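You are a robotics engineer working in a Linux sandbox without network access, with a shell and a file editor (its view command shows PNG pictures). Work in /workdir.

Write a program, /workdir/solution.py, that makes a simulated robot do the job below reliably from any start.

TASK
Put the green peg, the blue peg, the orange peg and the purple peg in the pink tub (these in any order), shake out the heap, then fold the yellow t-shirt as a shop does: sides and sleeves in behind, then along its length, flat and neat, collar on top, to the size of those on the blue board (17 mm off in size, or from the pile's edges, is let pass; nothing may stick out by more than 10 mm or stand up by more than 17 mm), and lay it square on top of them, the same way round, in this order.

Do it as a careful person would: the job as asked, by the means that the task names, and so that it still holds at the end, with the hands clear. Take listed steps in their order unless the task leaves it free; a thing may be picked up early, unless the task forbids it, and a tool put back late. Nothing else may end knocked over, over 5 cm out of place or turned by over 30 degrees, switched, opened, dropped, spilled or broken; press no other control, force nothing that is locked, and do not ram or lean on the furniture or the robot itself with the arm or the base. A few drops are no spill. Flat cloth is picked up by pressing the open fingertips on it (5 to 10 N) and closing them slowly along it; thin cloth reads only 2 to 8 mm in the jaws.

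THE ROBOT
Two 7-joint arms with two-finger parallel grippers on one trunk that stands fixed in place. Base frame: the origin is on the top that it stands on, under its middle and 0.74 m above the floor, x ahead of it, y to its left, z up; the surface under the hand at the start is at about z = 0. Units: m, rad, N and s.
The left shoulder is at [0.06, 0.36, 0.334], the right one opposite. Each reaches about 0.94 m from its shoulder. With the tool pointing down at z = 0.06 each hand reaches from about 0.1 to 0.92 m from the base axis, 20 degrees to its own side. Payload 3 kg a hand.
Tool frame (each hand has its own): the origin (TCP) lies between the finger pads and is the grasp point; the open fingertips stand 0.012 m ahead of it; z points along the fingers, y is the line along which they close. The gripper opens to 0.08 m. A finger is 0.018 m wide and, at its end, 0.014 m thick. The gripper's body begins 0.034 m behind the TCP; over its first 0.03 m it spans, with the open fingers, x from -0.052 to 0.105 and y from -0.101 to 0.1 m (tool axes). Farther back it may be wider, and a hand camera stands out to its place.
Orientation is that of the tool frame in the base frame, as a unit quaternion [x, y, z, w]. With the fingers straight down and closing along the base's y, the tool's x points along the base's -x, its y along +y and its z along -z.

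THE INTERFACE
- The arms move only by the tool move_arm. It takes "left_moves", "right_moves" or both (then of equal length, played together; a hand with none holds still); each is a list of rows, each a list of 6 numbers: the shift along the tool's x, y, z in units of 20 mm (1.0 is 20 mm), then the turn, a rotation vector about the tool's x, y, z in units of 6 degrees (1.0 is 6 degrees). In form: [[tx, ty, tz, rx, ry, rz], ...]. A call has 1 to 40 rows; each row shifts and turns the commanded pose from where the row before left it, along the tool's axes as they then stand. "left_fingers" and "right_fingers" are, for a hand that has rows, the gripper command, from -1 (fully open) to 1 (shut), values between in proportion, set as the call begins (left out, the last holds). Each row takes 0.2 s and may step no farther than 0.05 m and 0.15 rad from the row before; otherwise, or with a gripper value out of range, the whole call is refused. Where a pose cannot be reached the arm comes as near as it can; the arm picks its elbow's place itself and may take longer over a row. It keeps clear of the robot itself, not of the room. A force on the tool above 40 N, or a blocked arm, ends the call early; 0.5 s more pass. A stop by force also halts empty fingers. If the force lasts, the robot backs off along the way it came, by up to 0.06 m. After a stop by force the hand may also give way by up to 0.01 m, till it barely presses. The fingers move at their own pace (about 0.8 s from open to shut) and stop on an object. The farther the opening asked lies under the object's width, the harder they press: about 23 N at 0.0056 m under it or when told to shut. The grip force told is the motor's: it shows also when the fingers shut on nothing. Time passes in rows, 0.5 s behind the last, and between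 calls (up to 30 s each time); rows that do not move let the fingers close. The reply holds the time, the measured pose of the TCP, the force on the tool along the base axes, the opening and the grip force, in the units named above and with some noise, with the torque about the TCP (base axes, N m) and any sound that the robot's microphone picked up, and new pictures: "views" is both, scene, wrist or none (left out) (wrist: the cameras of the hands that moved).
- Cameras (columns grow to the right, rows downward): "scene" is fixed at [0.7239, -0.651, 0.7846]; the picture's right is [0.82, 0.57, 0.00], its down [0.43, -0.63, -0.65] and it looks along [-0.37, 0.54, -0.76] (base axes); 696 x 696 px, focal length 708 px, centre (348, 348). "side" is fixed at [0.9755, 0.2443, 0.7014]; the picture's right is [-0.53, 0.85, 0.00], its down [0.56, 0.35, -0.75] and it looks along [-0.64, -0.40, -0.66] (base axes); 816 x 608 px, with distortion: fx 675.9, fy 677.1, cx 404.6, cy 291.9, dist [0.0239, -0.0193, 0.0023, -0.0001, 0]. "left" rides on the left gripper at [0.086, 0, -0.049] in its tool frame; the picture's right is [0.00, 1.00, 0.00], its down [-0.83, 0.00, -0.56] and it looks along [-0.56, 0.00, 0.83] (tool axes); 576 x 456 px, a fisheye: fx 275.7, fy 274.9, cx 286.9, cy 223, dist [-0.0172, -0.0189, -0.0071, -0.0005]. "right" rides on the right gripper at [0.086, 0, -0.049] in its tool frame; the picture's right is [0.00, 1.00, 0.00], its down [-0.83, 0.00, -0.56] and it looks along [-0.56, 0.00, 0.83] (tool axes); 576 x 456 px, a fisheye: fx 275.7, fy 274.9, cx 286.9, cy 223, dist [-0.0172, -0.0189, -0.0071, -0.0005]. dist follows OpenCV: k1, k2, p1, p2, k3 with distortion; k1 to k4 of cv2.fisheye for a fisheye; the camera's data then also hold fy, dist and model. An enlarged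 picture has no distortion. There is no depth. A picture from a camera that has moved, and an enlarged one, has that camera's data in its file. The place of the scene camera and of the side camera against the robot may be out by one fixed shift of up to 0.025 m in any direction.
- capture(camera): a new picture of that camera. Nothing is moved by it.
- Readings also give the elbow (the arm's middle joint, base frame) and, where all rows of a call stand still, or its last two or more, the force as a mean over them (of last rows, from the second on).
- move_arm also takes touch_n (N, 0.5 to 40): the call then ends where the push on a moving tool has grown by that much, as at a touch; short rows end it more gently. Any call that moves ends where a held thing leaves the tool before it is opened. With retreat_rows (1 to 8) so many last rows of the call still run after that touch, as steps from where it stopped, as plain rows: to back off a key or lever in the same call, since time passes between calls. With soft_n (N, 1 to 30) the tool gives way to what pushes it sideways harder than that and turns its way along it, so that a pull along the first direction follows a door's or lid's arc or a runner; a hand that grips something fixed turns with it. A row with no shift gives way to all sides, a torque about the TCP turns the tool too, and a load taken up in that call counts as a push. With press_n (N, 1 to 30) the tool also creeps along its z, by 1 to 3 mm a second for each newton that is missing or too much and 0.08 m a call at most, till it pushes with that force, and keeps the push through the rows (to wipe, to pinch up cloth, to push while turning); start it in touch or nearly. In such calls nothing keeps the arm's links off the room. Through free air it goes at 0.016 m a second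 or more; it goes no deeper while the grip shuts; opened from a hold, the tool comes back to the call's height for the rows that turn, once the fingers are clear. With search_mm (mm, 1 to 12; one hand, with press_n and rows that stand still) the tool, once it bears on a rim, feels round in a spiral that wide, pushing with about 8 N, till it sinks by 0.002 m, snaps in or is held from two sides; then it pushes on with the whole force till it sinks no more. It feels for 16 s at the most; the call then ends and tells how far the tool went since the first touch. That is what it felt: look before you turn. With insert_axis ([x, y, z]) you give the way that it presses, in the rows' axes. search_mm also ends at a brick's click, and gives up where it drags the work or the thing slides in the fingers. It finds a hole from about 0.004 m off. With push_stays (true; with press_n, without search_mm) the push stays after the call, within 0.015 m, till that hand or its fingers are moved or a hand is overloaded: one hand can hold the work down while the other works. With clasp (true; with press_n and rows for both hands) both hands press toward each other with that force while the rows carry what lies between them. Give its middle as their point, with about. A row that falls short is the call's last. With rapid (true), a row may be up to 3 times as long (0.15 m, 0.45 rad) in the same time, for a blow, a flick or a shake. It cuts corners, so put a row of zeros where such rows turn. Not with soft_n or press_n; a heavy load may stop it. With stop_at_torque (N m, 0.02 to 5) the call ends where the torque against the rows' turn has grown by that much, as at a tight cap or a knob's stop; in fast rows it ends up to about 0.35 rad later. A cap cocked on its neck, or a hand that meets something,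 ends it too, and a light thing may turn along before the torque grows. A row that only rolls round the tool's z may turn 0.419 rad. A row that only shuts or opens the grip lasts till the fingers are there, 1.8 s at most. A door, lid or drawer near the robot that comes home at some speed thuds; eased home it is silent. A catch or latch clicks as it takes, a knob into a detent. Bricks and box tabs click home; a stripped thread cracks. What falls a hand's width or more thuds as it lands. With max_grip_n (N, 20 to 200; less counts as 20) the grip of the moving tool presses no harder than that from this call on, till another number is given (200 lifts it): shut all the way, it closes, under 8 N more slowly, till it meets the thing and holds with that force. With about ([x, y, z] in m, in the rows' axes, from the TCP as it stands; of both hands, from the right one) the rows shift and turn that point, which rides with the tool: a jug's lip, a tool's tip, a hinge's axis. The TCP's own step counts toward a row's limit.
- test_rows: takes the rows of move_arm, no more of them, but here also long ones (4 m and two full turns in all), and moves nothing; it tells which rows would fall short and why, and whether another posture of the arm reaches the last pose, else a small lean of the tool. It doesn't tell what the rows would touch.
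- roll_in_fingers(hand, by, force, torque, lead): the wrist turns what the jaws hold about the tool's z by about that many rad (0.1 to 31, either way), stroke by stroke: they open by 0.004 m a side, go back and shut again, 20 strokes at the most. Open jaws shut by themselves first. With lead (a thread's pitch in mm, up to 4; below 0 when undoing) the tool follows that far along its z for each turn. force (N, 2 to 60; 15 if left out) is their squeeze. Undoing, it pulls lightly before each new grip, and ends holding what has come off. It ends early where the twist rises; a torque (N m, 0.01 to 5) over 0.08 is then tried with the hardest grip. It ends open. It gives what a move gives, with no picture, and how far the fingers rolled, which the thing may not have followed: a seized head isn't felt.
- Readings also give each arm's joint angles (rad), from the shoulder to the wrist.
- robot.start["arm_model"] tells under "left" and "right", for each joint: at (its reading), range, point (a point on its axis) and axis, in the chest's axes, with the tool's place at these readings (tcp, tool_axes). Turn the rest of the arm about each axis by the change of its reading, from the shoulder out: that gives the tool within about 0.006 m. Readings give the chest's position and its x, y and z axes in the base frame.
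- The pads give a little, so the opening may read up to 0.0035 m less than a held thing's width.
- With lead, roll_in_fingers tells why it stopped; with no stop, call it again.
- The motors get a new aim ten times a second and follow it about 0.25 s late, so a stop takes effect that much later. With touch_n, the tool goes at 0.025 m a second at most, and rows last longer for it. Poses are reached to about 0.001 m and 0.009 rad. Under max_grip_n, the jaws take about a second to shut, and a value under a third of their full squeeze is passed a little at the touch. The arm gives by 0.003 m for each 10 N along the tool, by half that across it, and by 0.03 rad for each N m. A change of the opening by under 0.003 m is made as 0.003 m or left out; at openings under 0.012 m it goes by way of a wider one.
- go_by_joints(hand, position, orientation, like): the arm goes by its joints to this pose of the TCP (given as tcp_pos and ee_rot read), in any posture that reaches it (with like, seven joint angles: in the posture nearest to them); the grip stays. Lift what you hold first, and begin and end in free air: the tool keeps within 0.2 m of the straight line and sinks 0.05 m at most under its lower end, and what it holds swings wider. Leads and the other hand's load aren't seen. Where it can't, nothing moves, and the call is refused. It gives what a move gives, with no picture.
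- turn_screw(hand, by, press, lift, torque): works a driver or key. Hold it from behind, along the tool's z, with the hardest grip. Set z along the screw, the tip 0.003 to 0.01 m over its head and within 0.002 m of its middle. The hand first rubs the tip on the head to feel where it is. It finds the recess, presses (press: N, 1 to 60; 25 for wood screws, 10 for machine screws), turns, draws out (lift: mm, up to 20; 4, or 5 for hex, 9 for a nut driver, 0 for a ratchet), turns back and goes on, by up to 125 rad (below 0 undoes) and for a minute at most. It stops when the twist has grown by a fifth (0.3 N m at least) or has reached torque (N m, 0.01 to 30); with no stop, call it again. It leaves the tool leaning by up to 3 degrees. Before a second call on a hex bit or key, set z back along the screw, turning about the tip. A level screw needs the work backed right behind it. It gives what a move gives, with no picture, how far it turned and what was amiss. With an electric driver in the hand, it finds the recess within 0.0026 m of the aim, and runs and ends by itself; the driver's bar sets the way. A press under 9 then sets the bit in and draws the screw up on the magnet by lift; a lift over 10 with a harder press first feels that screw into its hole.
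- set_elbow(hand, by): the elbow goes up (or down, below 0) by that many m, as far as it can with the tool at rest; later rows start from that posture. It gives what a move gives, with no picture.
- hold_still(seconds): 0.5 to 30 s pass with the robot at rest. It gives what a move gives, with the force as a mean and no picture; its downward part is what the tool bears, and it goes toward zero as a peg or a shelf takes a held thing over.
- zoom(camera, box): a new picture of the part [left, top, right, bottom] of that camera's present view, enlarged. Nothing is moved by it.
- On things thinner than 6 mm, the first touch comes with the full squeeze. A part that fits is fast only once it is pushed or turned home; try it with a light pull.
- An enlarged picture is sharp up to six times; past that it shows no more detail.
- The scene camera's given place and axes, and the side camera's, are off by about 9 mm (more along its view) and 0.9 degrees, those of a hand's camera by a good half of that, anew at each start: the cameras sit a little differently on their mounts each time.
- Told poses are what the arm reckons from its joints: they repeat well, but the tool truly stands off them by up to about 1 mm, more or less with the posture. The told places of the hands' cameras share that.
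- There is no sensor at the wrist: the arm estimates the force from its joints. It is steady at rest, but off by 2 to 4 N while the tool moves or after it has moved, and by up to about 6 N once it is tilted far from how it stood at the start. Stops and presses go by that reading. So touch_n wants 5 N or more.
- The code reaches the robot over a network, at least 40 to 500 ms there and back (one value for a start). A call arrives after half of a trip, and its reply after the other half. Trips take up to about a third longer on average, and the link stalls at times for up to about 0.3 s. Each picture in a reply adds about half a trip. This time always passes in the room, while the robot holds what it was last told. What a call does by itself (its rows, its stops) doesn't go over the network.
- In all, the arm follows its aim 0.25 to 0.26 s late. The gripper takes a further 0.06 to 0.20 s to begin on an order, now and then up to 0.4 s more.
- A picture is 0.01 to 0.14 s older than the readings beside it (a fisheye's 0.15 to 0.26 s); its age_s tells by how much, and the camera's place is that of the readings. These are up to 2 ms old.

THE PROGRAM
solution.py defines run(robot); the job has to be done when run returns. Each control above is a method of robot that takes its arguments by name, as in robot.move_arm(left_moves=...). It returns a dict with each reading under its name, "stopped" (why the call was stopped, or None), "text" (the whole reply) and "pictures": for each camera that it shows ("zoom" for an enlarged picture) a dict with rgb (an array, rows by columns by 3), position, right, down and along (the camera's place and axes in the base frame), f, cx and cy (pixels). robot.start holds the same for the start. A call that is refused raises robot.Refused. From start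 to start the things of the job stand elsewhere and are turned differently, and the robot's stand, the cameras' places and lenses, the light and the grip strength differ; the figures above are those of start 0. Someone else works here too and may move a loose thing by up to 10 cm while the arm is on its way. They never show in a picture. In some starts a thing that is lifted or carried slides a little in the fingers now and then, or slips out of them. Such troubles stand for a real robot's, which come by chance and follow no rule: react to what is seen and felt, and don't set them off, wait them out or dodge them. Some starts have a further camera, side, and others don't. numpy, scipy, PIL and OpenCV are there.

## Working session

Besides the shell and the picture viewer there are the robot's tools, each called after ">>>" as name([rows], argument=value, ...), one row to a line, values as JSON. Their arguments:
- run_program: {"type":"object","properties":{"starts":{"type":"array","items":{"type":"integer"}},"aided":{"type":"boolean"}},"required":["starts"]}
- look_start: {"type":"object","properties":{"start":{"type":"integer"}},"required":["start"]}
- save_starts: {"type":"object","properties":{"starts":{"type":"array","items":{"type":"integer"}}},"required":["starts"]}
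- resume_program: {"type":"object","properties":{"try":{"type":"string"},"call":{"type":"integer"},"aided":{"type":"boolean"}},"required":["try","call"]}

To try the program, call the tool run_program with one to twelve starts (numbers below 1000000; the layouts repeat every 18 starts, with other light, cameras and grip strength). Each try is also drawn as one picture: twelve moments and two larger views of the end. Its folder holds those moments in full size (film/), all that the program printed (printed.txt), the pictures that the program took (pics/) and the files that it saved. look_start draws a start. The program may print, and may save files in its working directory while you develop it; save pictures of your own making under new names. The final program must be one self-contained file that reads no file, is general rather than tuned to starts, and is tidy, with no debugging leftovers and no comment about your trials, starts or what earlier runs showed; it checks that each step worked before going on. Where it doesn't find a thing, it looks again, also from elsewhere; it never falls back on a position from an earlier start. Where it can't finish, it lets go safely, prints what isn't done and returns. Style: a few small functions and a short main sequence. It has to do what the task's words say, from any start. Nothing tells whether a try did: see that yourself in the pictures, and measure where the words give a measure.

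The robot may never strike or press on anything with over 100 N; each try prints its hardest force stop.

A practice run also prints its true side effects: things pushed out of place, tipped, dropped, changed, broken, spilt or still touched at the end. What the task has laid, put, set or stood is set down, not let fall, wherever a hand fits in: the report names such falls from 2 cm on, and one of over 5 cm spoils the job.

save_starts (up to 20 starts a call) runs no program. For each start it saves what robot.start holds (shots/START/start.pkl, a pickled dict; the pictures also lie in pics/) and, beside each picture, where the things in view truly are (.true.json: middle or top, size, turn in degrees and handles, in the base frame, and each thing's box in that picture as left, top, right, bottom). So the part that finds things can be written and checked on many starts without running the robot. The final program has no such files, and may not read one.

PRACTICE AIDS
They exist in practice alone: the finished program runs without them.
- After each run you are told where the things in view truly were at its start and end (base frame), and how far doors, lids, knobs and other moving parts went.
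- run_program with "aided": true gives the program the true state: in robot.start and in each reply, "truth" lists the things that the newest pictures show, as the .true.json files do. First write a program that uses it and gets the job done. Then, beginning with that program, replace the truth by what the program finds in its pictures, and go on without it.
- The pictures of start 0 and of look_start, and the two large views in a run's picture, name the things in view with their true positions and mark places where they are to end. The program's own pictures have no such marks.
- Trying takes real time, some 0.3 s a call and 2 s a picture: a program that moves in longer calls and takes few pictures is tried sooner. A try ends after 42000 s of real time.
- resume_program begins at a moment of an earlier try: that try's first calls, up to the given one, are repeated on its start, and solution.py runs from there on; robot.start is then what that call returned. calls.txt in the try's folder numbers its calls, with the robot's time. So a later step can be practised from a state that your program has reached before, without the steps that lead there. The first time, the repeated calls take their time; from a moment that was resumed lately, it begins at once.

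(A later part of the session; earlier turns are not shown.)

```bash
cd /workdir; cat src/p1*.py src/p2*.py
```

```text
"""Put four pegs in a tub, shake out a t-shirt, fold it and lay it on a pile.

A pose is [x, y, z, yaw, pitch, roll] (m, degrees). With no pitch or roll the fingers point down and close along
yaw + 90, and the hand's camera looks toward yaw; a positive pitch raises the camera's side.
"""
import copy
import itertools
import re
from collections import namedtuple
from contextlib import suppress

import cv2
import numpy as np
from scipy import ndimage
from scipy.optimize import least_squares
from scipy.spatial.transform import Rotation

HANDS = ("left", "right")
SIDES = {"left": 1, "right": -1}
SHOULDER = {"left": np.array([0.06, 0.36, 0.334]), "right": np.array([0.06, -0.36, 0.334])}
WRIST_MIDDLE = {"left": -47, "right": 45}  # yaw, from the arm's bearing, in the middle of the last joint's range
PARK = {"left": np.array([0.3, 0.66, 0.32, 0, 0, 0]), "right": np.array([0.38, -0.58, 0.32, 15, 0, 0])}
DOWN = Rotation.from_quat([0, 1, 0, 0])
LENS = np.array([0.086, 0, -0.049])
TRAVEL_Z = 0.15
FOLDED = 0.228  # the least distance of a wrist from its shoulder, unless the elbow swings aside
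BOTH_HANDS = 0.915  # the farthest from either shoulder that the two hands can lay a shirt
# Spheres (x, y, z, radius; tool frame) that enclose a gripper and its wrist.
HAND_SPHERES = np.array([[0, y, -0.066, 0.04] for y in (-0.07, -0.025, 0.025, 0.07)]
                        + [[0, 0, z, 0.055] for z in (-0.13, -0.19, -0.25)]
                        + [[0, y, -0.01, 0.025] for y in (-0.025, 0.025)]
                        + [[0.08, 0, -0.06, 0.035], [-0.028, 0, -0.055, 0.03], [-0.058, 0, -0.13, 0.04]])
# The mast and the arms' bases as upright posts with round tops: x, y, height, radius.
POSTS = np.array([[0, 0, 0.05, 0.055], [0, 0, 0.9, 0.03]]
                 + [[0.06, y, *size] for y in (0.36, -0.36) for size in ((0.1, 0.108), (0.36, 0.075))])
# Points on the underside of a gripper's body, camera and fingers.
UNDERSIDE = np.array([[x, y, -0.034] for x in (-0.022, 0.022) for y in np.linspace(-0.101, 0.101, 11)]
                     + [[x, y, -0.06] for x in (-0.032, 0.032) for y in np.linspace(-0.101, 0.101, 5)]
                     + [[x, y, -0.034] for x in (-0.052, 0.05, 0.08, 0.105) for y in (-0.022, 0.022)]
                     + [[x, y, 0.003] for x in (-0.009, 0.009) for y in (-0.028, 0, 0.028)])


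class Trouble(Exception):
    """A step did not go as planned."""


class OutOfReach(Trouble):
    """An arm fell short of where it was sent."""


# ---------------------------------------------------------------- geometry

def heading(degrees):
    return np.stack([np.cos(np.radians(degrees)), np.sin(np.radians(degrees))], -1)


def bearing(vector):
    return np.degrees(np.arctan2(vector[..., 1], vector[..., 0]))


def wrap(degrees):
    return (degrees + 180) % 360 - 180


def near(yaw, other):
    """The same line as yaw, counted nearest to another bearing."""
    return other + wrap(2 * (yaw - other)) / 2


def norm(vectors):
    return np.linalg.norm(vectors, axis=-1)


def unit(vectors):
    return vectors / (norm(vectors)[..., None] + 1e-12)


def pose_at(xy, z, yaw=0.0, pitch=0.0, roll=0.0):
    return np.array([xy[0], xy[1], z, yaw, pitch, roll], float)


def raised(pose, z):
    return pose_at(pose, z, *pose[3:])


def rotation(poses):
    return Rotation.from_euler("ZYX", poses[..., 3:], degrees=True) * DOWN


def on_tool(poses, points):
    """Base coordinates of points that ride with the tool, for each pose."""
    return poses[:, None, :3] + np.einsum("nij,kj->nki", rotation(poses).as_matrix(), points)


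def wrist_turn(hand, poses):
    """How far the last joint stands from the middle of its range."""
    return poses[..., 3] - bearing(poses[..., :2] - SHOULDER[hand][:2]) - WRIST_MIDDLE[hand]


def arm_joints(hand, poses):
    """With the elbow up: the wrist's centre and the elbow, from the shoulder, and the last joint's turn."""
    frames = rotation(poses).as_matrix()
    axis = frames[..., 2]
    flange = poses[:, :3] - 0.207 * axis - SHOULDER[hand]
    forearm = unit(flange * [1, 1, 0]) - [0, 0, 0.3]
    for _ in range(3):
        offset = unit(forearm - axis * np.sum(forearm * axis, 1, keepdims=True))
        wrist = flange - 0.088 * offset
        along = np.clip((norm(wrist) ** 2 - 0.0476) / (2 * norm(wrist)), -0.32, 0.32)[:, None]
        up = unit([0, 0, 1] - unit(wrist) * unit(wrist)[:, 2:])
        elbow = unit(wrist) * along + up * np.sqrt(0.3266 ** 2 - along ** 2)
        forearm = unit(wrist - elbow) + 0.1 * up
    turn = -bearing(-np.einsum("ni,nij->nj", offset, frames)[:, :2] * [1, -1]) - WRIST_MIDDLE[hand]
    return wrist, elbow, wrist_turn(hand, poses) + wrap(turn - wrist_turn(hand, poses))


def unwound(hand, pose):
    """The same pose with its yaw counted within the last joint's range."""
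    turn = arm_joints(hand, pose[None])[2][0]
    return pose + [0, 0, 0, wrap(turn) - turn, 0, 0]


def reach_margin(hand, poses, folded=FOLDED):
    """About how many metres the poses lie inside what the arm reaches."""
    wrist, _, turn = arm_joints(hand, poses)
    return np.min([norm(wrist) - folded, 0.7 - norm(wrist), (155 - abs(turn)) / 500, (78 - abs(poses[:, 4])) / 100], 0)


def arm_spheres(hand, poses):
    """Centres and radii of spheres round the hand and the forearm."""
    wrist, elbow = arm_joints(hand, poses)[:2]
    forearm = SHOULDER[hand] + wrist[:, None] + np.linspace(0, 1, 5)[:, None] * (elbow - wrist)[:, None]
    return (np.concatenate([on_tool(poses, HAND_SPHERES[:, :3]), forearm], 1),
            np.concatenate([HAND_SPHERES[:, 3], [0.075] * 5]))


def arms_apart(paths):
    """The distance between the two arms at each step of their paths."""
    (left, left_radii), (right, right_radii) = (arm_spheres(hand, paths[hand]) for hand in HANDS)
    squares = norm(left)[..., None] ** 2 + norm(right)[:, None] ** 2 - 2 * left @ right.swapaxes(1, 2)
    return (np.sqrt(abs(squares)) - left_radii[:, None] - right_radii).min((1, 2))


def body_margin(poses):
    """The distance of a gripper from the mast and from the arms' bases."""
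    centres = on_tool(poses, HAND_SPHERES[:, :3])[:, :, None]
    offsets = centres - np.concatenate([np.broadcast_to(POSTS[:, :2], centres.shape[:2] + (len(POSTS), 2)),
                                        np.minimum(centres[..., 2:], POSTS[:, 2:3])], -1)
    return (norm(offsets) - POSTS[:, 3] - HAND_SPHERES[:, 3:]).min((1, 2))


def part(ways, first, last=None):
    return {hand: way[first:last] for hand, way in ways.items()}


def interpolate(waypoints, step=0.048, turn=0.145):
    """Rows for each hand from its first waypoint through the others, the hands keeping time."""
    rows = {hand: [] for hand in waypoints}
    for legs in zip(*(zip(way[:-1], way[1:]) for way in waypoints.values())):
        need = max(max(norm(b[:3] - a[:3]) / step, np.radians(np.hypot(*(b - a)[4:]) + abs(b[3] - a[3])) / turn)
                   for a, b in legs)
        for hand, (a, b) in zip(waypoints, legs):
            rows[hand] += list(np.linspace(a, b, max(1, int(np.ceil(need))) + 1)[1:])
    return {hand: np.array(path) for hand, path in rows.items()}


def swing(hand, start, end):
    """Waypoints through free air: up, round the shoulder, and down."""
    a, b = (np.r_[norm(p[:2] - SHOULDER[hand][:2]), bearing(p[:2] - SHOULDER[hand][:2]), max(p[2], TRAVEL_Z), p[3:]]
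            for p in (start, end))
    arc = [pose_at(SHOULDER[hand][:2] + p[0] * heading(p[1]), *p[2:]) for p in np.linspace(a, b, 3)]
    return [start] + arc + [end]


def camera_at(hand, position, yaw, pitch=22):
    """The pose that puts the hand's camera at a position."""
    pose = pose_at(position, position[2], yaw, pitch)
    pose[:3] -= rotation(pose).apply(LENS)
    return unwound(hand, pose)


# ---------------------------------------------------------------- moving

class Arms:
    """The robot's two arms; every move is checked before and after."""

    def __init__(self, robot):
        self.robot, self.state, self.table, self.closed = robot, robot.start, None, set()

    def pose(self, hand):
        angles = (Rotation.from_quat(self.state[hand + "_ee_rot"]) * DOWN.inv()).as_euler("ZYX", degrees=True)
        return unwound(hand, np.r_[self.state[hand + "_tcp_pos"], angles])

    def opening(self, hand):
        return self.state[hand + "_finger_gap"]

    def clear(self, paths):
        """Whether the arms stay apart, or come no closer than at the ends of their paths."""
        count = len(next(iter(paths.values())))
        gaps = arms_apart({hand: np.vstack([self.pose(hand), paths.get(hand, [self.pose(hand)] * count)]) for hand in HANDS})
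        return gaps.min() > min(0.013, gaps[0], gaps[-1]) - 0.003

    def rows(self, paths):
        """Paths of poses as the robot's rows."""
        rows = {}
        for hand, path in paths.items():
            poses = np.vstack([self.pose(hand), path])
            turns = rotation(poses)
            shifts = turns[:-1].inv().apply(np.diff(poses[:, :3], axis=0)) / 0.02
            rows[hand + "_moves"] = np.c_[shifts, (turns[:-1].inv() * turns[1:]).as_rotvec(True) / 6].tolist()
        return rows

    def holds(self, hand):
        return hand in self.closed and self.opening(hand) > 0.0006

    def route(self, waypoints, step=0.048):
        """Rows through waypoints; they rise over things, and bulge where an arm would fold too tightly between them."""
        paths = interpolate({hand: [self.pose(hand), *way] for hand, way in waypoints.items()}, step)
        for hand, path in paths.items():
            least = min(FOLDED, *norm(arm_joints(hand, np.array([self.pose(hand), *waypoints[hand]]))[0]))
            cramp = (least - norm(arm_joints(hand, path)[0])).clip(0)
            path[:, :2] += 1.2 * cramp[:, None] * unit(path[:, :2] - SHOULDER[hand][:2])
            path[:, 2] -= self.table.headroom(path).clip(None, 0) if self.table else 0
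        return interpolate({hand: [self.pose(hand), *path] for hand, path in paths.items()}, 0.049, 0.148)

    def shortfall(self, waypoints):
        """About how far the arms would fall short of waypoints; nothing moves."""
        for step in (0.048, 0.06, 0.08, 0.12, 0.3):
            paths = interpolate({hand: [self.pose(hand), *way] for hand, way in waypoints.items()}, step, 3 * step)
            if all(len(path) <= 40 for path in paths.values()):
                break
        text = self.robot.test_rows(**self.rows(part(paths, 0, 40)))["text"]
        return sum(0.004 * rows.count(",") + float(metres) + 0.1 * float(radians) for rows, metres, radians
                   in re.findall(r"short: row ([\d, ]+).*?by ([\d.]+) m and ([\d.]+) rad", text))

    def raise_elbows(self, hands):
        for hand in hands:
            sag = SHOULDER[hand][2] + arm_joints(hand, self.pose(hand)[None])[1][0, 2] - self.state[hand + "_elbow"][2]
            if sag > 0.035:
                self.state = self.robot.set_elbow(hand=hand, by=float(sag + 0.02))

    def twisted(self, hand):
        return (np.abs(self.state[hand + "_joint angles"])[[2, 4]] > [0.7, 1.2]).any()

    def untwist(self, hand, goal):
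        """Take a hand through free air by its joints, into the plain posture with the elbow up."""
        side, out = SIDES[hand], bearing(goal[:2] - SHOULDER[hand][:2])
        like = np.radians([-side * out, -17, 0, 137, 0, 57, side * (goal[3] - out)])
        with suppress(self.robot.Refused):
            self.state = self.robot.go_by_joints(hand=hand, position=goal[:3].tolist(), like=like.tolist(),
                                                 orientation=rotation(goal).as_quat().tolist())

    def play(self, paths, opening=None, views="none", **options):
        """Run rows of poses, past any that are just out of reach; raise Trouble where the arms don't get there."""
        if opening is not None:
            self.closed = self.closed | set(paths) if opening == 0 else self.closed - set(paths)
        for _ in range(6):
            count = len(next(iter(paths.values())))
            fingers = {hand + "_fingers": float(np.clip(1 - opening / 0.04, -1, 1)) for hand in paths if opening is not None}
            try:
                self.state = self.robot.move_arm(**self.rows(part(paths, 0, 40)), **fingers, **options,
                                                 views=views if count <= 40 else "none")
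            except self.robot.Refused as refusal:
                raise Trouble(f"a move was refused: {refusal}")
            if self.state["stopped"]:
                if "touch_n" in options or opening == 0:
                    return
                raise Trouble(f"a move was stopped: {self.state['stopped']}")
            done = min([int(row) for row in re.findall(r"as far as the arm can: row (\d+)", self.state["text"])] + [count, 40])
            miss = max(norm(self.pose(hand)[:3] - path[done - 1, :3]) for hand, path in paths.items())
            if done == count and miss < 0.012:
                return
            if done == count or miss > 0.03:
                break
            self.raise_elbows(paths)
            paths = interpolate({hand: [self.pose(hand), *path[done:]] for hand, path in paths.items()}, 0.0499, 0.149)
        raise OutOfReach("a place is out of reach")

    def follow(self, waypoints, step=0.048, **options):
        self.play(self.route(waypoints, step), **options)

    def shut(self, hands, **options):
        """Shut the fingers and wait for their grip."""
        for _ in range(2):
            self.play({hand: np.tile(self.pose(hand), (3, 1)) for hand in hands}, opening=0, **options)
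            if all(self.state[hand + "_grip_force"] > 11 for hand in hands):
                return

    def rise(self, hand, z):
        """Raise a hand; where the other arm is in its way, it first backs off toward its own shoulder."""
        for back in (0, 0.04, 0.08):
            pose = self.pose(hand)
            aside = pose_at(pose[:2] + back * unit(SHOULDER[hand][:2] - pose[:2]), pose[2] + 0.02, *pose[3:])
            with suppress(OutOfReach):
                return self.follow({hand: [aside, raised(aside, z)]}) if pose[2] < z - 0.02 else None

    def travel(self, goals, **options):
        """Take empty hands through free air, together or else one after the other."""
        ways = {hand: swing(hand, self.pose(hand), goal) for hand, goal in goals.items()}
        for waits in [None, *ways]:
            timed = {hand: way if waits is None else [way[0]] * 4 + way if hand == waits else way + [way[-1]] * 4
                     for hand, way in ways.items()}
            paths = self.route({hand: way[1:] + [way[-1]] for hand, way in timed.items()})
            if self.clear(paths):
                return self.play(paths, **options)
        if all(goal is PARK[hand] for hand, goal in goals.items()):
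            raise Trouble("the arms are in each other's way")
        self.travel(PARK)
        paths = self.route({hand: swing(hand, self.pose(hand), goal)[1:] + [goal] for hand, goal in goals.items()})
        if not self.clear(paths):
            raise Trouble("the arms are in each other's way")
        self.play(paths, **options)


# ---------------------------------------------------------------- seeing

CELL = 0.002
# Each colour as a range of directions (degrees) and of distances from the table's own colour, in log chroma.
COLOURS = {"table": (0, 360, 0, 0.17), "yellow": (80, 135, 0.2, 9), "green": (140, 195, 0.25, 9),
           "orange": (15, 78, 0.19, 9), "blue": (195, 255, 0.6, 9), "purple": (258, 310, 0.3, 9),
           "pink": (262, 325, 0.24, 0.8), "board": (200, 240, 0.56, 0.9), "white": (205, 250, 0.3, 0.55)}


class View:
    """One picture from a hand's camera."""

    def __init__(self, eyes, hand, picture, tool):
        self.eyes, self.hand, self.picture, self.tool = eyes, hand, picture, tool
        light = np.log(cv2.GaussianBlur(picture["rgb"].astype("f4"), (0, 0), 0.7) + 8)
        self.grey, chroma = light.mean(2), -np.diff(light, axis=2)
        if hand not in eyes.table_colour:
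            wood = chroma[(chroma.min(2) > 0.12) & (np.ptp(chroma, axis=2) < 0.3)]
            eyes.table_colour[hand] = np.median(wood, 0)
        self.chroma, self.sampled = (chroma - eyes.table_colour[hand]).astype("f4"), None

    def mount(self, error=None):
        """The camera's place and axes, put right by the error of its mount."""
        error = self.eyes.error[self.hand] if error is None else error
        axes = np.array([self.picture[name] for name in ("right", "down", "along")])
        return (self.picture["position"] + self.tool.apply(error[:3]),
                Rotation.from_rotvec(self.tool.apply(error[3:])).apply(axes))

    def pixels(self, points):
        """Where points show in the picture; far outside it where the fingers hide them."""
        position, axes = self.mount()
        x, y, z = np.moveaxis((points - position) @ axes.T, -1, 0)
        scale, picture = 1 / np.maximum(z, 1e-3), self.picture
        if "dist" in picture:
            angle = np.arctan2(np.hypot(x, y), z)
            scale = angle * np.polyval([*picture["dist"][::-1], 1], angle ** 2) / (np.hypot(x, y) + 1e-9)
        pixels = np.stack([picture["cx"] + picture["f"] * scale * x,
                           picture["cy"] + picture.get("fy", picture["f"]) * scale * y], -1)
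        return np.where(((y < 0.27 * z) & (z > 0.55 * np.hypot(x, y)))[..., None], pixels, -99).astype("f4")

    def sample(self, layer, grid, z):
        """A layer of the picture as it falls on a grid of places at one height; NaN where unseen."""
        pixels = self.pixels(np.dstack([grid, np.full(grid.shape[:2], z)]))
        return cv2.remap(layer, pixels, None, cv2.INTER_LINEAR, borderValue=(np.nan,) * 4)

    def shows(self, grid, z, *colours):
        """1 where one of the colours shows on the grid, 0 where none does, NaN where unseen."""
        key = grid.shape, *grid[0, :2].ravel(), z, *self.eyes.error[self.hand]
        if not self.sampled or self.sampled[0] != key:
            chroma = self.sample(self.chroma, grid, z)
            self.sampled = key, bearing(chroma) % 360, norm(chroma)
        _, hue, strength = self.sampled
        found = [(hue >= a) & (hue <= b) & (strength >= low) & (strength < high)
                 for a, b, low, high in map(COLOURS.get, colours)]
        return np.where(np.isnan(strength), np.nan, np.any(found, 0))


def grid_about(middle, half, yaw=0.0, cell=CELL):
    """Places on the table round a point; rows run along yaw, columns to its left."""
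    along, across = (np.arange(-round(h / cell), round(h / cell) + 1) * cell for h in np.broadcast_to(half, 2))
    return np.asarray(middle) + along[:, None, None] * heading(yaw) + across[None, :, None] * heading(yaw + 90)


TABLE = grid_about([0.5, 0], [0.62, 1.0], cell=0.003)


def disc(radius):
    return cv2.getStructuringElement(cv2.MORPH_ELLIPSE, (2 * radius + 1,) * 2)


def opened(mask, radius):
    return cv2.morphologyEx(mask.astype("u1"), cv2.MORPH_OPEN, disc(radius)) > 0


def closed(mask, radius):
    return cv2.morphologyEx(mask.astype("u1"), cv2.MORPH_CLOSE, disc(radius)) > 0


def blobs(mask, least=1):
    """The connected parts of a mask with at least so many cells, the largest first."""
    count, labels, stats, _ = cv2.connectedComponentsWithStats(mask.astype("u1"))
    return [labels == i for i in sorted(range(1, count), key=lambda i: -stats[i, 4]) if stats[i, 4] >= least]


def box_round(points):
    """The smallest rectangle round points: middle, (length, width), and the bearing of its length."""
    middle, size, yaw = cv2.minAreaRect(points.astype("f4"))
    return np.array(middle), np.array(sorted(size)[::-1]), yaw if size[0] >= size[1] else yaw + 90


class Eyes:
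    """The two hand cameras."""

    def __init__(self):
        self.error = {hand: np.zeros(6) for hand in HANDS}
        self.table_colour = {}

    def view(self, state, hand, name=None):
        return View(self, hand, state["pictures"][name or hand], Rotation.from_quat(state[hand + "_ee_rot"]))

    def calibrate(self, sightings):
        """Find the mounts' errors from (view, name, place) sightings of pegs that lie still."""
        rays = []
        for view, name, place in sightings:
            position, axes = view.mount()
            rays.append(axes @ (np.r_[place, PEG_Z] - position))
        names = np.array([name for _, name, _ in sightings])

        def misses(values):
            errors, places = dict(zip(HANDS, values.reshape(2, 6) * MOUNT_PLAY)), []
            for (view, _, _), ray in zip(sightings, rays):
                position, axes = view.mount(errors[view.hand])
                way = ray @ axes
                places.append(position[:2] + way[:2] * (PEG_Z - position[2]) / way[2])
            places, weights = np.array(places), 1 / (0.0005 + 0.003 * norm(np.array(rays)))
            for name in set(names):
                places[names == name] -= np.average(places[names == name], 0, weights[names == name] ** 2)
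            return np.r_[(places * weights[:, None]).ravel(), values]

        self.error = dict(zip(HANDS, least_squares(misses, np.zeros(12), loss="soft_l1").x.reshape(2, 6) * MOUNT_PLAY))


PEG_Z = 0.013
MOUNT_PLAY = np.array([0.004] * 3 + [0.007] * 3)


def pegs_in(view, colour, grid):
    """Middle and bearing of all that looks like a peg of that colour on the bare table."""
    seen, table, found = view.shows(grid, PEG_Z, colour), view.shows(grid, PEG_Z, "table") == 1, []
    glare = view.shows(grid, PEG_Z, "yellow" if colour == "orange" else colour)
    cell = norm(grid[1, 0] - grid[0, 0])
    for blob in blobs(closed(seen + glare > 0, 1), 0.0005 / cell ** 2):
        middle, (length, width), _ = box_round(grid[blob])
        rim = (cv2.dilate(blob.astype("u1"), disc(round(0.012 / cell))) > 0) & ~blob
        shaped = 0.052 < length < 0.095 and 0.011 < width < 0.048
        if shaped and seen[blob].mean() > 0.15 and table[rim].mean() > 0.35 and not np.isnan(seen[rim]).any():
            found.append((grid[blob].mean(0), bearing(np.linalg.eigh(np.cov(grid[blob].T))[1][:, 1])))
    return found
```

```bash
cd /workdir; cat src/p3*.py src/p4*.py src/p5*.py
```

```text
# ---------------------------------------------------------------- the things on the table

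def covered(views, grid, z, *colours):
    """The cells where some view shows one of the colours."""
    return np.any([opened(view.shows(grid, z, *colours) == 1, 1) for view in views], 0)


def agreed(views, grid, heights, *colours):
    """The cells that are seen, and where no view shows anything but these colours at any of the heights."""
    seen = np.array([view.shows(grid, z, *colours) for view in views for z in heights])
    return (seen == 1).any(0) & (seen != 0).all(0)


def inside(grid, middle, size, yaw):
    return (abs((grid - middle) @ heading(np.array([yaw, yaw + 90])).T) < np.asarray(size) / 2).all(-1)


def hull(mask):
    return cv2.fillConvexPoly(np.zeros(mask.shape, "u1"), cv2.convexHull(cv2.findNonZero(mask.astype("u1"))), 1) > 0


class Table:
    """Where cloth may lie, and how high things stand."""

    def __init__(self, views, pile=None):
        seen = np.array([view.shows(TABLE, 0, "table", "yellow") for view in views])
        top = inside(TABLE, *box_round(TABLE[blobs(opened((seen == 1).sum(0) > 0.4 * (seen >= 0).sum(0), 4))[0]]))
        bare = closed(covered(views, TABLE, 0, "table", "yellow") & top, 5)
        tall = opened(~bare & ~covered(views, TABLE, 0.045, "table", "yellow") & top, 6)
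        if pile:
            tall &= ~inside(TABLE, pile.middle, pile.size + 0.07, pile.yaw)
            bare &= ~inside(TABLE, (pile.middle + pile.in_reach()) / 2, pile.size + 0.02, pile.yaw)
        self.room = (ndimage.distance_transform_edt(bare) - ndimage.distance_transform_edt(~bare)) * 0.003
        self.height = np.zeros(bare.shape)
        self.add(cv2.dilate(tall.astype("u1"), disc(2)) > 0, 0.062)
        self.without_pile = self.height
        if pile:
            self.set_pile(pile)

    def set_pile(self, pile):
        self.height = self.without_pile
        self.add(inside(TABLE, pile.middle, pile.size + 0.03, pile.yaw), 0.008)
        self.add(inside(TABLE, pile.middle, pile.size, pile.yaw), pile.top)

    def add(self, mask, top):
        """Enter a thing of some height, with a steep slope round it."""
        if mask.any():
            self.height = np.maximum(self.height, top - 0.009 * ndimage.distance_transform_edt(~mask))

    @staticmethod
    def read(layer, points):
        return ndimage.map_coordinates(layer, np.moveaxis(points[..., :2] - TABLE[0, 0], -1, 0) / 0.003, order=1, mode="nearest")

    def headroom(self, poses):
        """How far a gripper stays over what is under it."""
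        points = on_tool(poses, UNDERSIDE)
        return (points[..., 2] - self.read(self.height, points)).min(1)


def find_tub(views, grid=TABLE):
    """The tub's middle and the bearing of a side."""
    for blob in blobs(opened(closed(covered(views, grid, 0.03, "pink"), 2), 4), 500)[:1]:
        near = grid_about(grid[blob].mean(0), 0.13)
        layers = [view.shows(near, z, "pink") for view in views for z in (0.012, 0.052)]
        outlines = [blobs(opened(closed(layer == 1, 2), 3), 1500)[:1]
                    for layer in layers if not np.isnan(layer[norm(near - near[65, 65]) < 0.08]).any()]
        outlines = [hull(found[0]) for found in outlines if found]
        if outlines:
            body = np.mean(outlines, 0) > 0.8
            if body.any():
                middle, size, yaw = box_round(near[body])
                if 0.085 < size[1] and size[0] < 0.135:
                    return middle, yaw
    return None


class Pile:
    """The folded shirts: middle, size (length, width), top, and the bearing from collar to fold."""

    top = 0.052

    def __init__(self, views, before=None):
        boards = [box_round(TABLE[blob]) for blob in blobs(closed(covered(views, TABLE, 0.008, "board"), 5), 300)]
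        boards = [board for board in boards if 0.22 < board[1][0] < 0.32 and 0.18 < board[1][1] < 0.27]
        if not boards and not before:
            raise Trouble("the blue board isn't in sight")
        middle, size, yaw = boards[0] if boards else (before.middle, before.size + 0.025, before.yaw)
        grid = grid_about(middle, size / 2 + 0.01, yaw)
        views = [view for view in views if not np.isnan(view.shows(grid, 0.04, "table")).any()]
        if not views:
            raise Trouble("the pile isn't in full view")
        view = min(views, key=lambda view: norm(view.mount()[0][:2] - middle))
        shirts = blobs(opened(view.shows(grid, 0.04, "table", "board") == 0, 5))[0]
        spread = grid[shirts] @ heading(np.array([yaw, yaw + 90])).T
        low, high = np.percentile(spread, [0.3, 99.7], 0)
        self.middle, self.size = (low + high) / 2 @ heading(np.array([yaw, yaw + 90])), high - low
        face = view.sample(view.grey, grid_about(self.middle, self.size / 2 * [0.8, 0.6], yaw), 0.048)
        seams = np.nan_to_num(cv2.GaussianBlur(face, (0, 0), 1) - cv2.GaussianBlur(face, (0, 0), 4)) ** 2
        first, last = seams[:len(seams) // 3].mean(), seams[-len(seams) // 3:].mean()
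        self.yaw = wrap(near(yaw, before.yaw) if before else yaw if first > last else yaw + 180)
        # The outline leaves out the collar's points and the rounding of the sides.
        self.middle, self.size = self.middle - 0.0055 * heading(self.yaw), self.size + [0.012, 0.008]

    def quarter(self, vector):
        """Which of the pile's four directions, counted from its own bearing, is nearest to a vector."""
        return int(np.round((bearing(vector) - self.yaw) / 90))

    def in_reach(self):
        """Its middle, or else the nearest place along one of its axes where both hands can work on it."""
        toward = max((SHOULDER[hand][:2] - self.middle for hand in HANDS), key=norm)
        way = heading(self.yaw + 90 * self.quarter(toward))
        return self.middle + way * max(norm(toward) - BOTH_HANDS, 0) / (way @ unit(toward))


# ---------------------------------------------------------------- the workplace

Plan = namedtuple("Plan", "ways lack cost")
SURVEY = [{"left": ((0.36, 0.22, 0.70), 0, 18), "right": ((0.36, -0.30, 0.70), 0, 18)},
          {"left": ((0.42, 0.52, 0.50), 20, 22), "right": ((0.46, 0.00, 0.36), 30, 15)},
          {"left": ((0.46, 0.02, 0.36), -30, 15), "right": ((0.33, -0.46, 0.45), -20, 22)},
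          {"left": ((0.62, 0.12, 0.42), -180, 20), "right": ((0.46, -0.50, 0.42), 90, 18)},
          {"left": ((0.44, 0.40, 0.45), -90, 12), "right": ((0.66, -0.16, 0.42), 180, 20)}]


def margins(table, paths, folded=FOLDED):
    """For each step of the hands' paths, how far it is from each thing that limits it."""
    limits = [(arms_apart(paths) - 0.008) / 3] if len(paths) == 2 else []
    for hand, poses in paths.items():
        limits += [reach_margin(hand, poses, folded), body_margin(poses), table.headroom(poses)]
    return np.stack(limits, -1)


def crease_dip(poses, pinch):
    """How steeply the crease that a leaning hand has pinched hangs down away from it."""
    x, z = heading(pinch[4]) * np.sign(pinch[4])
    return -np.degrees(np.arcsin(rotation(poses).apply([x, 0, z])[:, 2]))


def tilted(table, ways, grasps, spare=0.005, folded=FOLDED, dips=()):
    """Tilt the waypoints as little and as smoothly as lets the arms reach them and keep clear.

    Grasps tells, by waypoint, how firmly its yaw, pitch and roll are held; dips, how steeply the left crease should hang."""
    poses = np.stack(list(ways.values()), 1)
    count, size = len(poses), 3 * len(ways)
    blend = np.array([np.interp(np.arange(0, count - 0.9, 0.5), range(count), row) for row in np.eye(count)]).T
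    samples = np.einsum("sn,nhk->shk", blend, poses)
    held = np.tile([0.06, 0.025, 0.025], (count, len(ways)))
    for index, firmness in grasps.items():
        held[index] = np.ravel([np.broadcast_to(value, len(ways)) for value in firmness], "F")
    smooth = np.diff(np.eye(count), axis=0) * 0.004 / (0.015 + norm(np.diff(poses[:, 0, :3], axis=0)))[:, None]
    stiffness = np.vstack([np.diag(held.ravel()), np.kron(smooth, np.eye(size))])

    def lacks(tilts, probes=np.zeros((1, size))):
        probed = np.tile(samples, (len(probes), 1, 1))
        probed[..., 3:] += (blend @ tilts.reshape(count, size) + probes[:, None]).reshape(len(probed), -1, 3)
        paths = dict(zip(ways, probed.swapaxes(0, 1)))
        short = 1000 * (spare - margins(table, paths, folded))
        if dips:
            short = np.c_[short, 0.5 * (np.tile(blend @ dips, len(probes)) - crease_dip(paths["left"], ways["left"][1]))]
        return short.clip(0).reshape(len(probes), len(blend), -1)

    def slopes(tilts):
        probed = lacks(tilts, 0.2 * np.eye(size + 1, size))
        return np.vstack([np.einsum("vsk,sn->sknv", (probed[:-1] - probed[-1]) / 0.2, blend).reshape(-1, tilts.size), stiffness])

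    fit = least_squares(lambda tilts: np.r_[lacks(tilts).ravel(), stiffness @ tilts], np.zeros(count * size), slopes,
                        x_scale=15, ftol=1e-3, max_nfev=60)
    poses[..., 3:] += fit.x.reshape(count, -1, 3)
    lack = lacks(fit.x)[..., :-1 if dips else None].max() / 1000 - spare
    ways = dict(zip(ways, poses.swapaxes(0, 1)))
    between = min(body_margin(path).min() for path in interpolate(ways, 0.02).values())
    return Plan(ways, max(lack, -between - 0.005, 0), fit.cost)


def fitted(table, ways, grasps, **limits):
    """Plans, the best first, for either way round of each hand on waypoints that fix only the line of closing."""
    turned = {}
    for hand, way in ways.items():
        both = [np.array(way), np.array(way) * [1, 1, 1, 1, -1, -1] + [0, 0, 0, 180, 0, 0]]
        both = [way - [0, 0, 0, 360 * np.round(wrist_turn(hand, way).mean() / 360), 0, 0] for way in both]
        turns = [abs(wrist_turn(hand, way)).max() for way in both]
        turned[hand] = [both[i] for i in np.argsort(turns) if turns[i] <= max(175, min(turns))]
    plans = [tilted(table, dict(zip(ways, choice)), grasps, **limits) for choice in itertools.product(*turned.values())]
    return sorted(plans, key=lambda plan: round(plan.cost))


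def either_hand(table, way, grasps):
    """Plans for one hand or the other, the one with the most to spare first."""
    return sorted((plan for hand in HANDS for plan in fitted(table, {hand: way}, grasps)), key=lambda plan: (
        round(plan.cost), -min(reach_margin(hand, poses).min() for hand, poses in plan.ways.items())))


class Work:
    """The arms, the cameras, and what is known of the table."""

    def __init__(self, robot):
        self.robot, self.arms, self.eyes = robot, Arms(robot), Eyes()
        self.pile, self.pushed_from = None, None

    @property
    def table(self):
        return self.arms.table

    def survey(self, stations):
        """Pictures from both hands at each station."""
        views = []
        for station in stations:
            self.arms.travel({hand: camera_at(hand, *place) for hand, place in station.items()}, views="wrist")
            views += [self.eyes.view(self.arms.state, hand) for hand in HANDS]
        return views

    def go(self, goals, **options):
        """Take these hands to their goals, and the other one out of the way."""
        arms = self.arms
        try:
            arms.travel({**PARK, **goals}, **options)
        except OutOfReach:
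            for hand in HANDS:
                arms.rise(hand, 0.25)
                if arms.pose(hand)[2] > 0.2:
                    arms.untwist(hand, PARK[hand])
            arms.travel({**PARK, **goals}, **options)

    def look(self, middle, half=0.3, z=0.5):
        """An enlarged picture from over a place."""
        stands = [(hand, camera_at(hand, np.r_[middle + 0.03 * heading(yaw), z], yaw))
                  for hand in sorted(HANDS, key=lambda hand: abs(norm(middle - SHOULDER[hand][:2]) - 0.45))
                  for yaw in bearing(middle - SHOULDER[hand][:2]) + np.array([0, -30, 30, -60, 60, -90, 90])]
        hand, pose = max(stands, key=lambda stand: margins(self.table, {
            hand: pose[None] for hand, pose in [*PARK.items(), stand]}).min().clip(None, 0.02))
        self.go({hand: pose}, views="wrist")
        view = self.eyes.view(self.arms.state, hand)
        rim = view.pixels(np.c_[middle + half * heading(np.arange(0, 360, 15)), np.zeros(24)])
        rim = rim[rim[:, 0] > -99].clip(0, view.grey.shape[::-1])
        box = [*np.floor(rim.min(0)).astype(int).tolist(), *np.ceil(rim.max(0)).astype(int).tolist()]
        view = View(self.eyes, hand, self.robot.zoom(camera=hand, box=box)["pictures"]["zoom"], view.tool)
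        for hand in filter(self.arms.twisted, HANDS):
            self.arms.untwist(hand, PARK[hand])
        return view

    def let_go(self):
        """Set what the hands hold down on a free place near by, open them, and raise them."""
        arms = self.arms
        held = {hand: arms.pose(hand) for hand in HANDS if arms.holds(hand)}
        with suppress(Trouble):
            if held and self.table and min(pose[2] for pose in held.values()) > 0.035:
                middle, free = np.mean(list(held.values()), 0), TABLE[self.table.room > 0.7 * self.table.room.max()]
                shift, z = free[np.argmin(norm(free - middle[:2]))] - middle[:2], max(middle[2], TRAVEL_Z)
                over = {hand: pose_at(pose[:2] + shift, z, *pose[3:]) for hand, pose in held.items()}
                arms.follow({hand: [raised(held[hand], z), pose, raised(pose, 0.05)] for hand, pose in over.items()})
                arms.follow({hand: [raised(pose, 0.021)] for hand, pose in over.items()}, touch_n=8)
        for hand in held:
            with suppress(Trouble):
                arms.follow({hand: [arms.pose(hand)] * 3}, opening=0.035)
        for hand in HANDS:
            with suppress(Trouble):
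                arms.rise(hand, TRAVEL_Z)

    def ready(self, plan, opening):
        """Go to a plan's beginning; gives how far the arms would fall short from there."""
        try:
            self.go({hand: way[0] for hand, way in plan.ways.items()}, opening=opening)
        except Trouble:
            return 1
        self.arms.raise_elbows(plan.ways)
        return self.arms.shortfall(plan.ways)

    def approach(self, plans, opening, leeway=0.002):
        """Go to the beginning of the first plan that has room and is in reach, else of the nearest miss; gives its ways."""
        tight, tried = [], []
        for plan in plans:
            if plan.lack > leeway:
                tight.append(plan)
            elif len(tried) < 6:
                tried.append((self.ready(plan, opening), plan))
                if tried[-1][0] < 0.004:
                    return plan.ways
        for plan in sorted((plan for plan in tight if plan.lack < 0.025), key=lambda plan: plan.lack)[:3]:
            tried.append((self.ready(plan, opening), plan))
            if tried[-1][0] < 0.004:
                return plan.ways
        shortfall, plan = min(tried, key=lambda entry: entry[0], default=(1, None))
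        if shortfall > 0.03 or plan is not tried[-1][1] and self.ready(plan, opening) > 0.03:
            raise Trouble("there is no room for the hands")
        return plan.ways


# ---------------------------------------------------------------- the pegs

PEGS = ("green", "blue", "orange", "purple")


def sightings_of(views, colour):
    """The sightings (view, middle, bearing) of a peg at the place that most views agree on."""
    found = [(view, *peg) for view in views for peg in pegs_in(view, colour, TABLE)]
    groups = [[other for other in found if norm(other[1] - one[1]) < 0.03] for one in reversed(found)]
    return max(groups, key=len, default=[])


def loose_pegs(views):
    """Middle and bearing of each peg on the table, from the nearest view."""
    seen = {colour: sightings_of(views, colour) for colour in PEGS}
    return {colour: min(found, key=lambda s: norm(s[0].mount()[0][:2] - s[1]))[1:] for colour, found in seen.items() if found}


def peg_way(work, peg, tub, slot):
    """The hand that does it best, and its way: over the peg, at it, up, high over the tub, and just over it."""
    (middle, along), (centre, side) = peg, tub
    across = side + 45 + 90 * (slot // 2)
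    place, plans = centre + heading(across) * (0.016, -0.016)[slot % 2], []
    for yaw in sorted(along + (across - 90 - along) % 180 - np.array([0, 180]), key=lambda yaw: abs(yaw - along)):
        way = [pose_at(middle, z, along) for z in (0.09, 0.018, 0.11)] + [pose_at(place, z, yaw) for z in (0.26, 0.078)]
        plans += either_hand(work.table, way, {0: (2, 0.04, 0.05), 1: (2, 0.04, 0.1), 4: (2, 0.04, 0.2)})
        if plans[0].cost < 0.5:
            break
    (hand, way), = min(plans, key=lambda plan: round(plan.cost)).ways.items()
    way[1, 2] += 0.025 * abs(np.sin(np.radians(way[1, 5])))
    return hand, way


def close_look(view, colour, peg):
    """Where a peg lies in a view from close by; glare may leave only its shape to go by."""
    found = pegs_in(view, colour, grid_about(peg[0], 0.17))
    if not found and not np.nanmean(view.shows(grid_about(peg[0], [0.028, 0.006], peg[1]), PEG_Z, "table")) < 0.5:
        raise Trouble(f"the {colour} peg has gone from its place")
    return found[0] if found else peg


def take_peg(work, colour, peg, tub, slot):
    """Look at a peg from close by and pick it up; gives the hand and its way."""
    arms = work.arms
    for _ in range(3):
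        hand, way = peg_way(work, peg, tub, slot)
        work.go({hand: way[0]}, opening=0.04, views="wrist")
        seen = close_look(work.eyes.view(arms.state, hand), colour, peg)
        shift, turn, peg = seen[0] - peg[0], near(seen[1], peg[1]) - peg[1], seen
        if norm(shift) < 0.012 and abs(turn) < 15:
            break
    else:
        raise Trouble(f"the {colour} peg doesn't lie still")
    way[:3] += [*shift, 0, turn, 0, 0]
    arms.follow({hand: [way[0], raised(way[1], 0.04)]})
    arms.follow({hand: [way[1]]}, touch_n=10)
    if arms.pose(hand)[2] > way[1, 2] + 0.006:
        raise Trouble(f"something is in the way of the {colour} peg")
    arms.shut([hand])
    if not 0.012 < arms.opening(hand) < 0.024:
        raise Trouble(f"the {colour} peg isn't in the fingers")
    return hand, way


def tub_under(work, hand, way, tub):
    """Follow a way to over the tub and look at it, from higher up if it isn't there."""
    for lead in (way, [raised(way[-1], 0.45)]):
        work.arms.follow({hand: [*lead, lead[-1]]}, views="wrist")
        seen = find_tub([work.eyes.view(work.arms.state, hand)], grid_about(tub[0], 0.25))
        if seen:
            return seen[0], tub[1] + wrap(4 * (seen[1] - tub[1])) / 4
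    raise Trouble("the tub has gone from its place")


def put_peg(work, colour, peg, tub, slot):
    """Move one peg into the tub; gives where the tub was seen."""
    arms = work.arms
    hand, way = take_peg(work, colour, peg, tub, slot)
    seen = tub_under(work, hand, way[2:4], tub)
    over = way[4] + [*(seen[0] - tub[0]), 0, seen[1] - tub[1], 0, 0]
    work.table.add(inside(TABLE, seen[0], 0.12, seen[1]), 0.057)
    arms.follow({hand: [raised(over, 0.12), over]})
    if arms.opening(hand) < 0.012:
        raise Trouble(f"the {colour} peg has slipped out")
    arms.play(interpolate({hand: [arms.pose(hand), raised(over, (0.03, 0.042)[slot // 2])]}), touch_n=8)
    if arms.pose(hand)[2] > 0.06:
        raise Trouble("the tub has gone from its place")
    arms.play(interpolate({hand: [arms.pose(hand)] * 5 + [raised(over, 0.12)]}), opening=arms.opening(hand) + 0.008)
    return seen


def put_pegs_away(work):
    """Put the pegs in the tub; gives the last views of the table, and the pegs that are not in."""
    views = work.survey(SURVEY)
    work.eyes.calibrate([(view, colour, middle) for colour in PEGS for view, middle, _ in sightings_of(views, colour)])
    placed, loose, order = set(), loose_pegs(views), list(PEGS)
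    for _ in range(7):
        work.arms.table, tub = Table(views), find_tub(views)
        for colour in [colour for colour in order if colour in loose and tub]:
            try:
                tub = put_peg(work, colour, loose[colour], tub, len(placed))
                placed.add(colour)
            except Trouble as trouble:
                print(f"Looking again: {trouble}.")
                order.sort(key=colour.__eq__)
                work.let_go()
                break
        views = work.survey(SURVEY[2::-1] if len(placed) == len(PEGS) else SURVEY[::-1])
        loose = loose_pegs(views)
        placed -= set(loose)
        if not loose and tub:
            break
    return views, [colour for colour in PEGS if colour not in placed]
```

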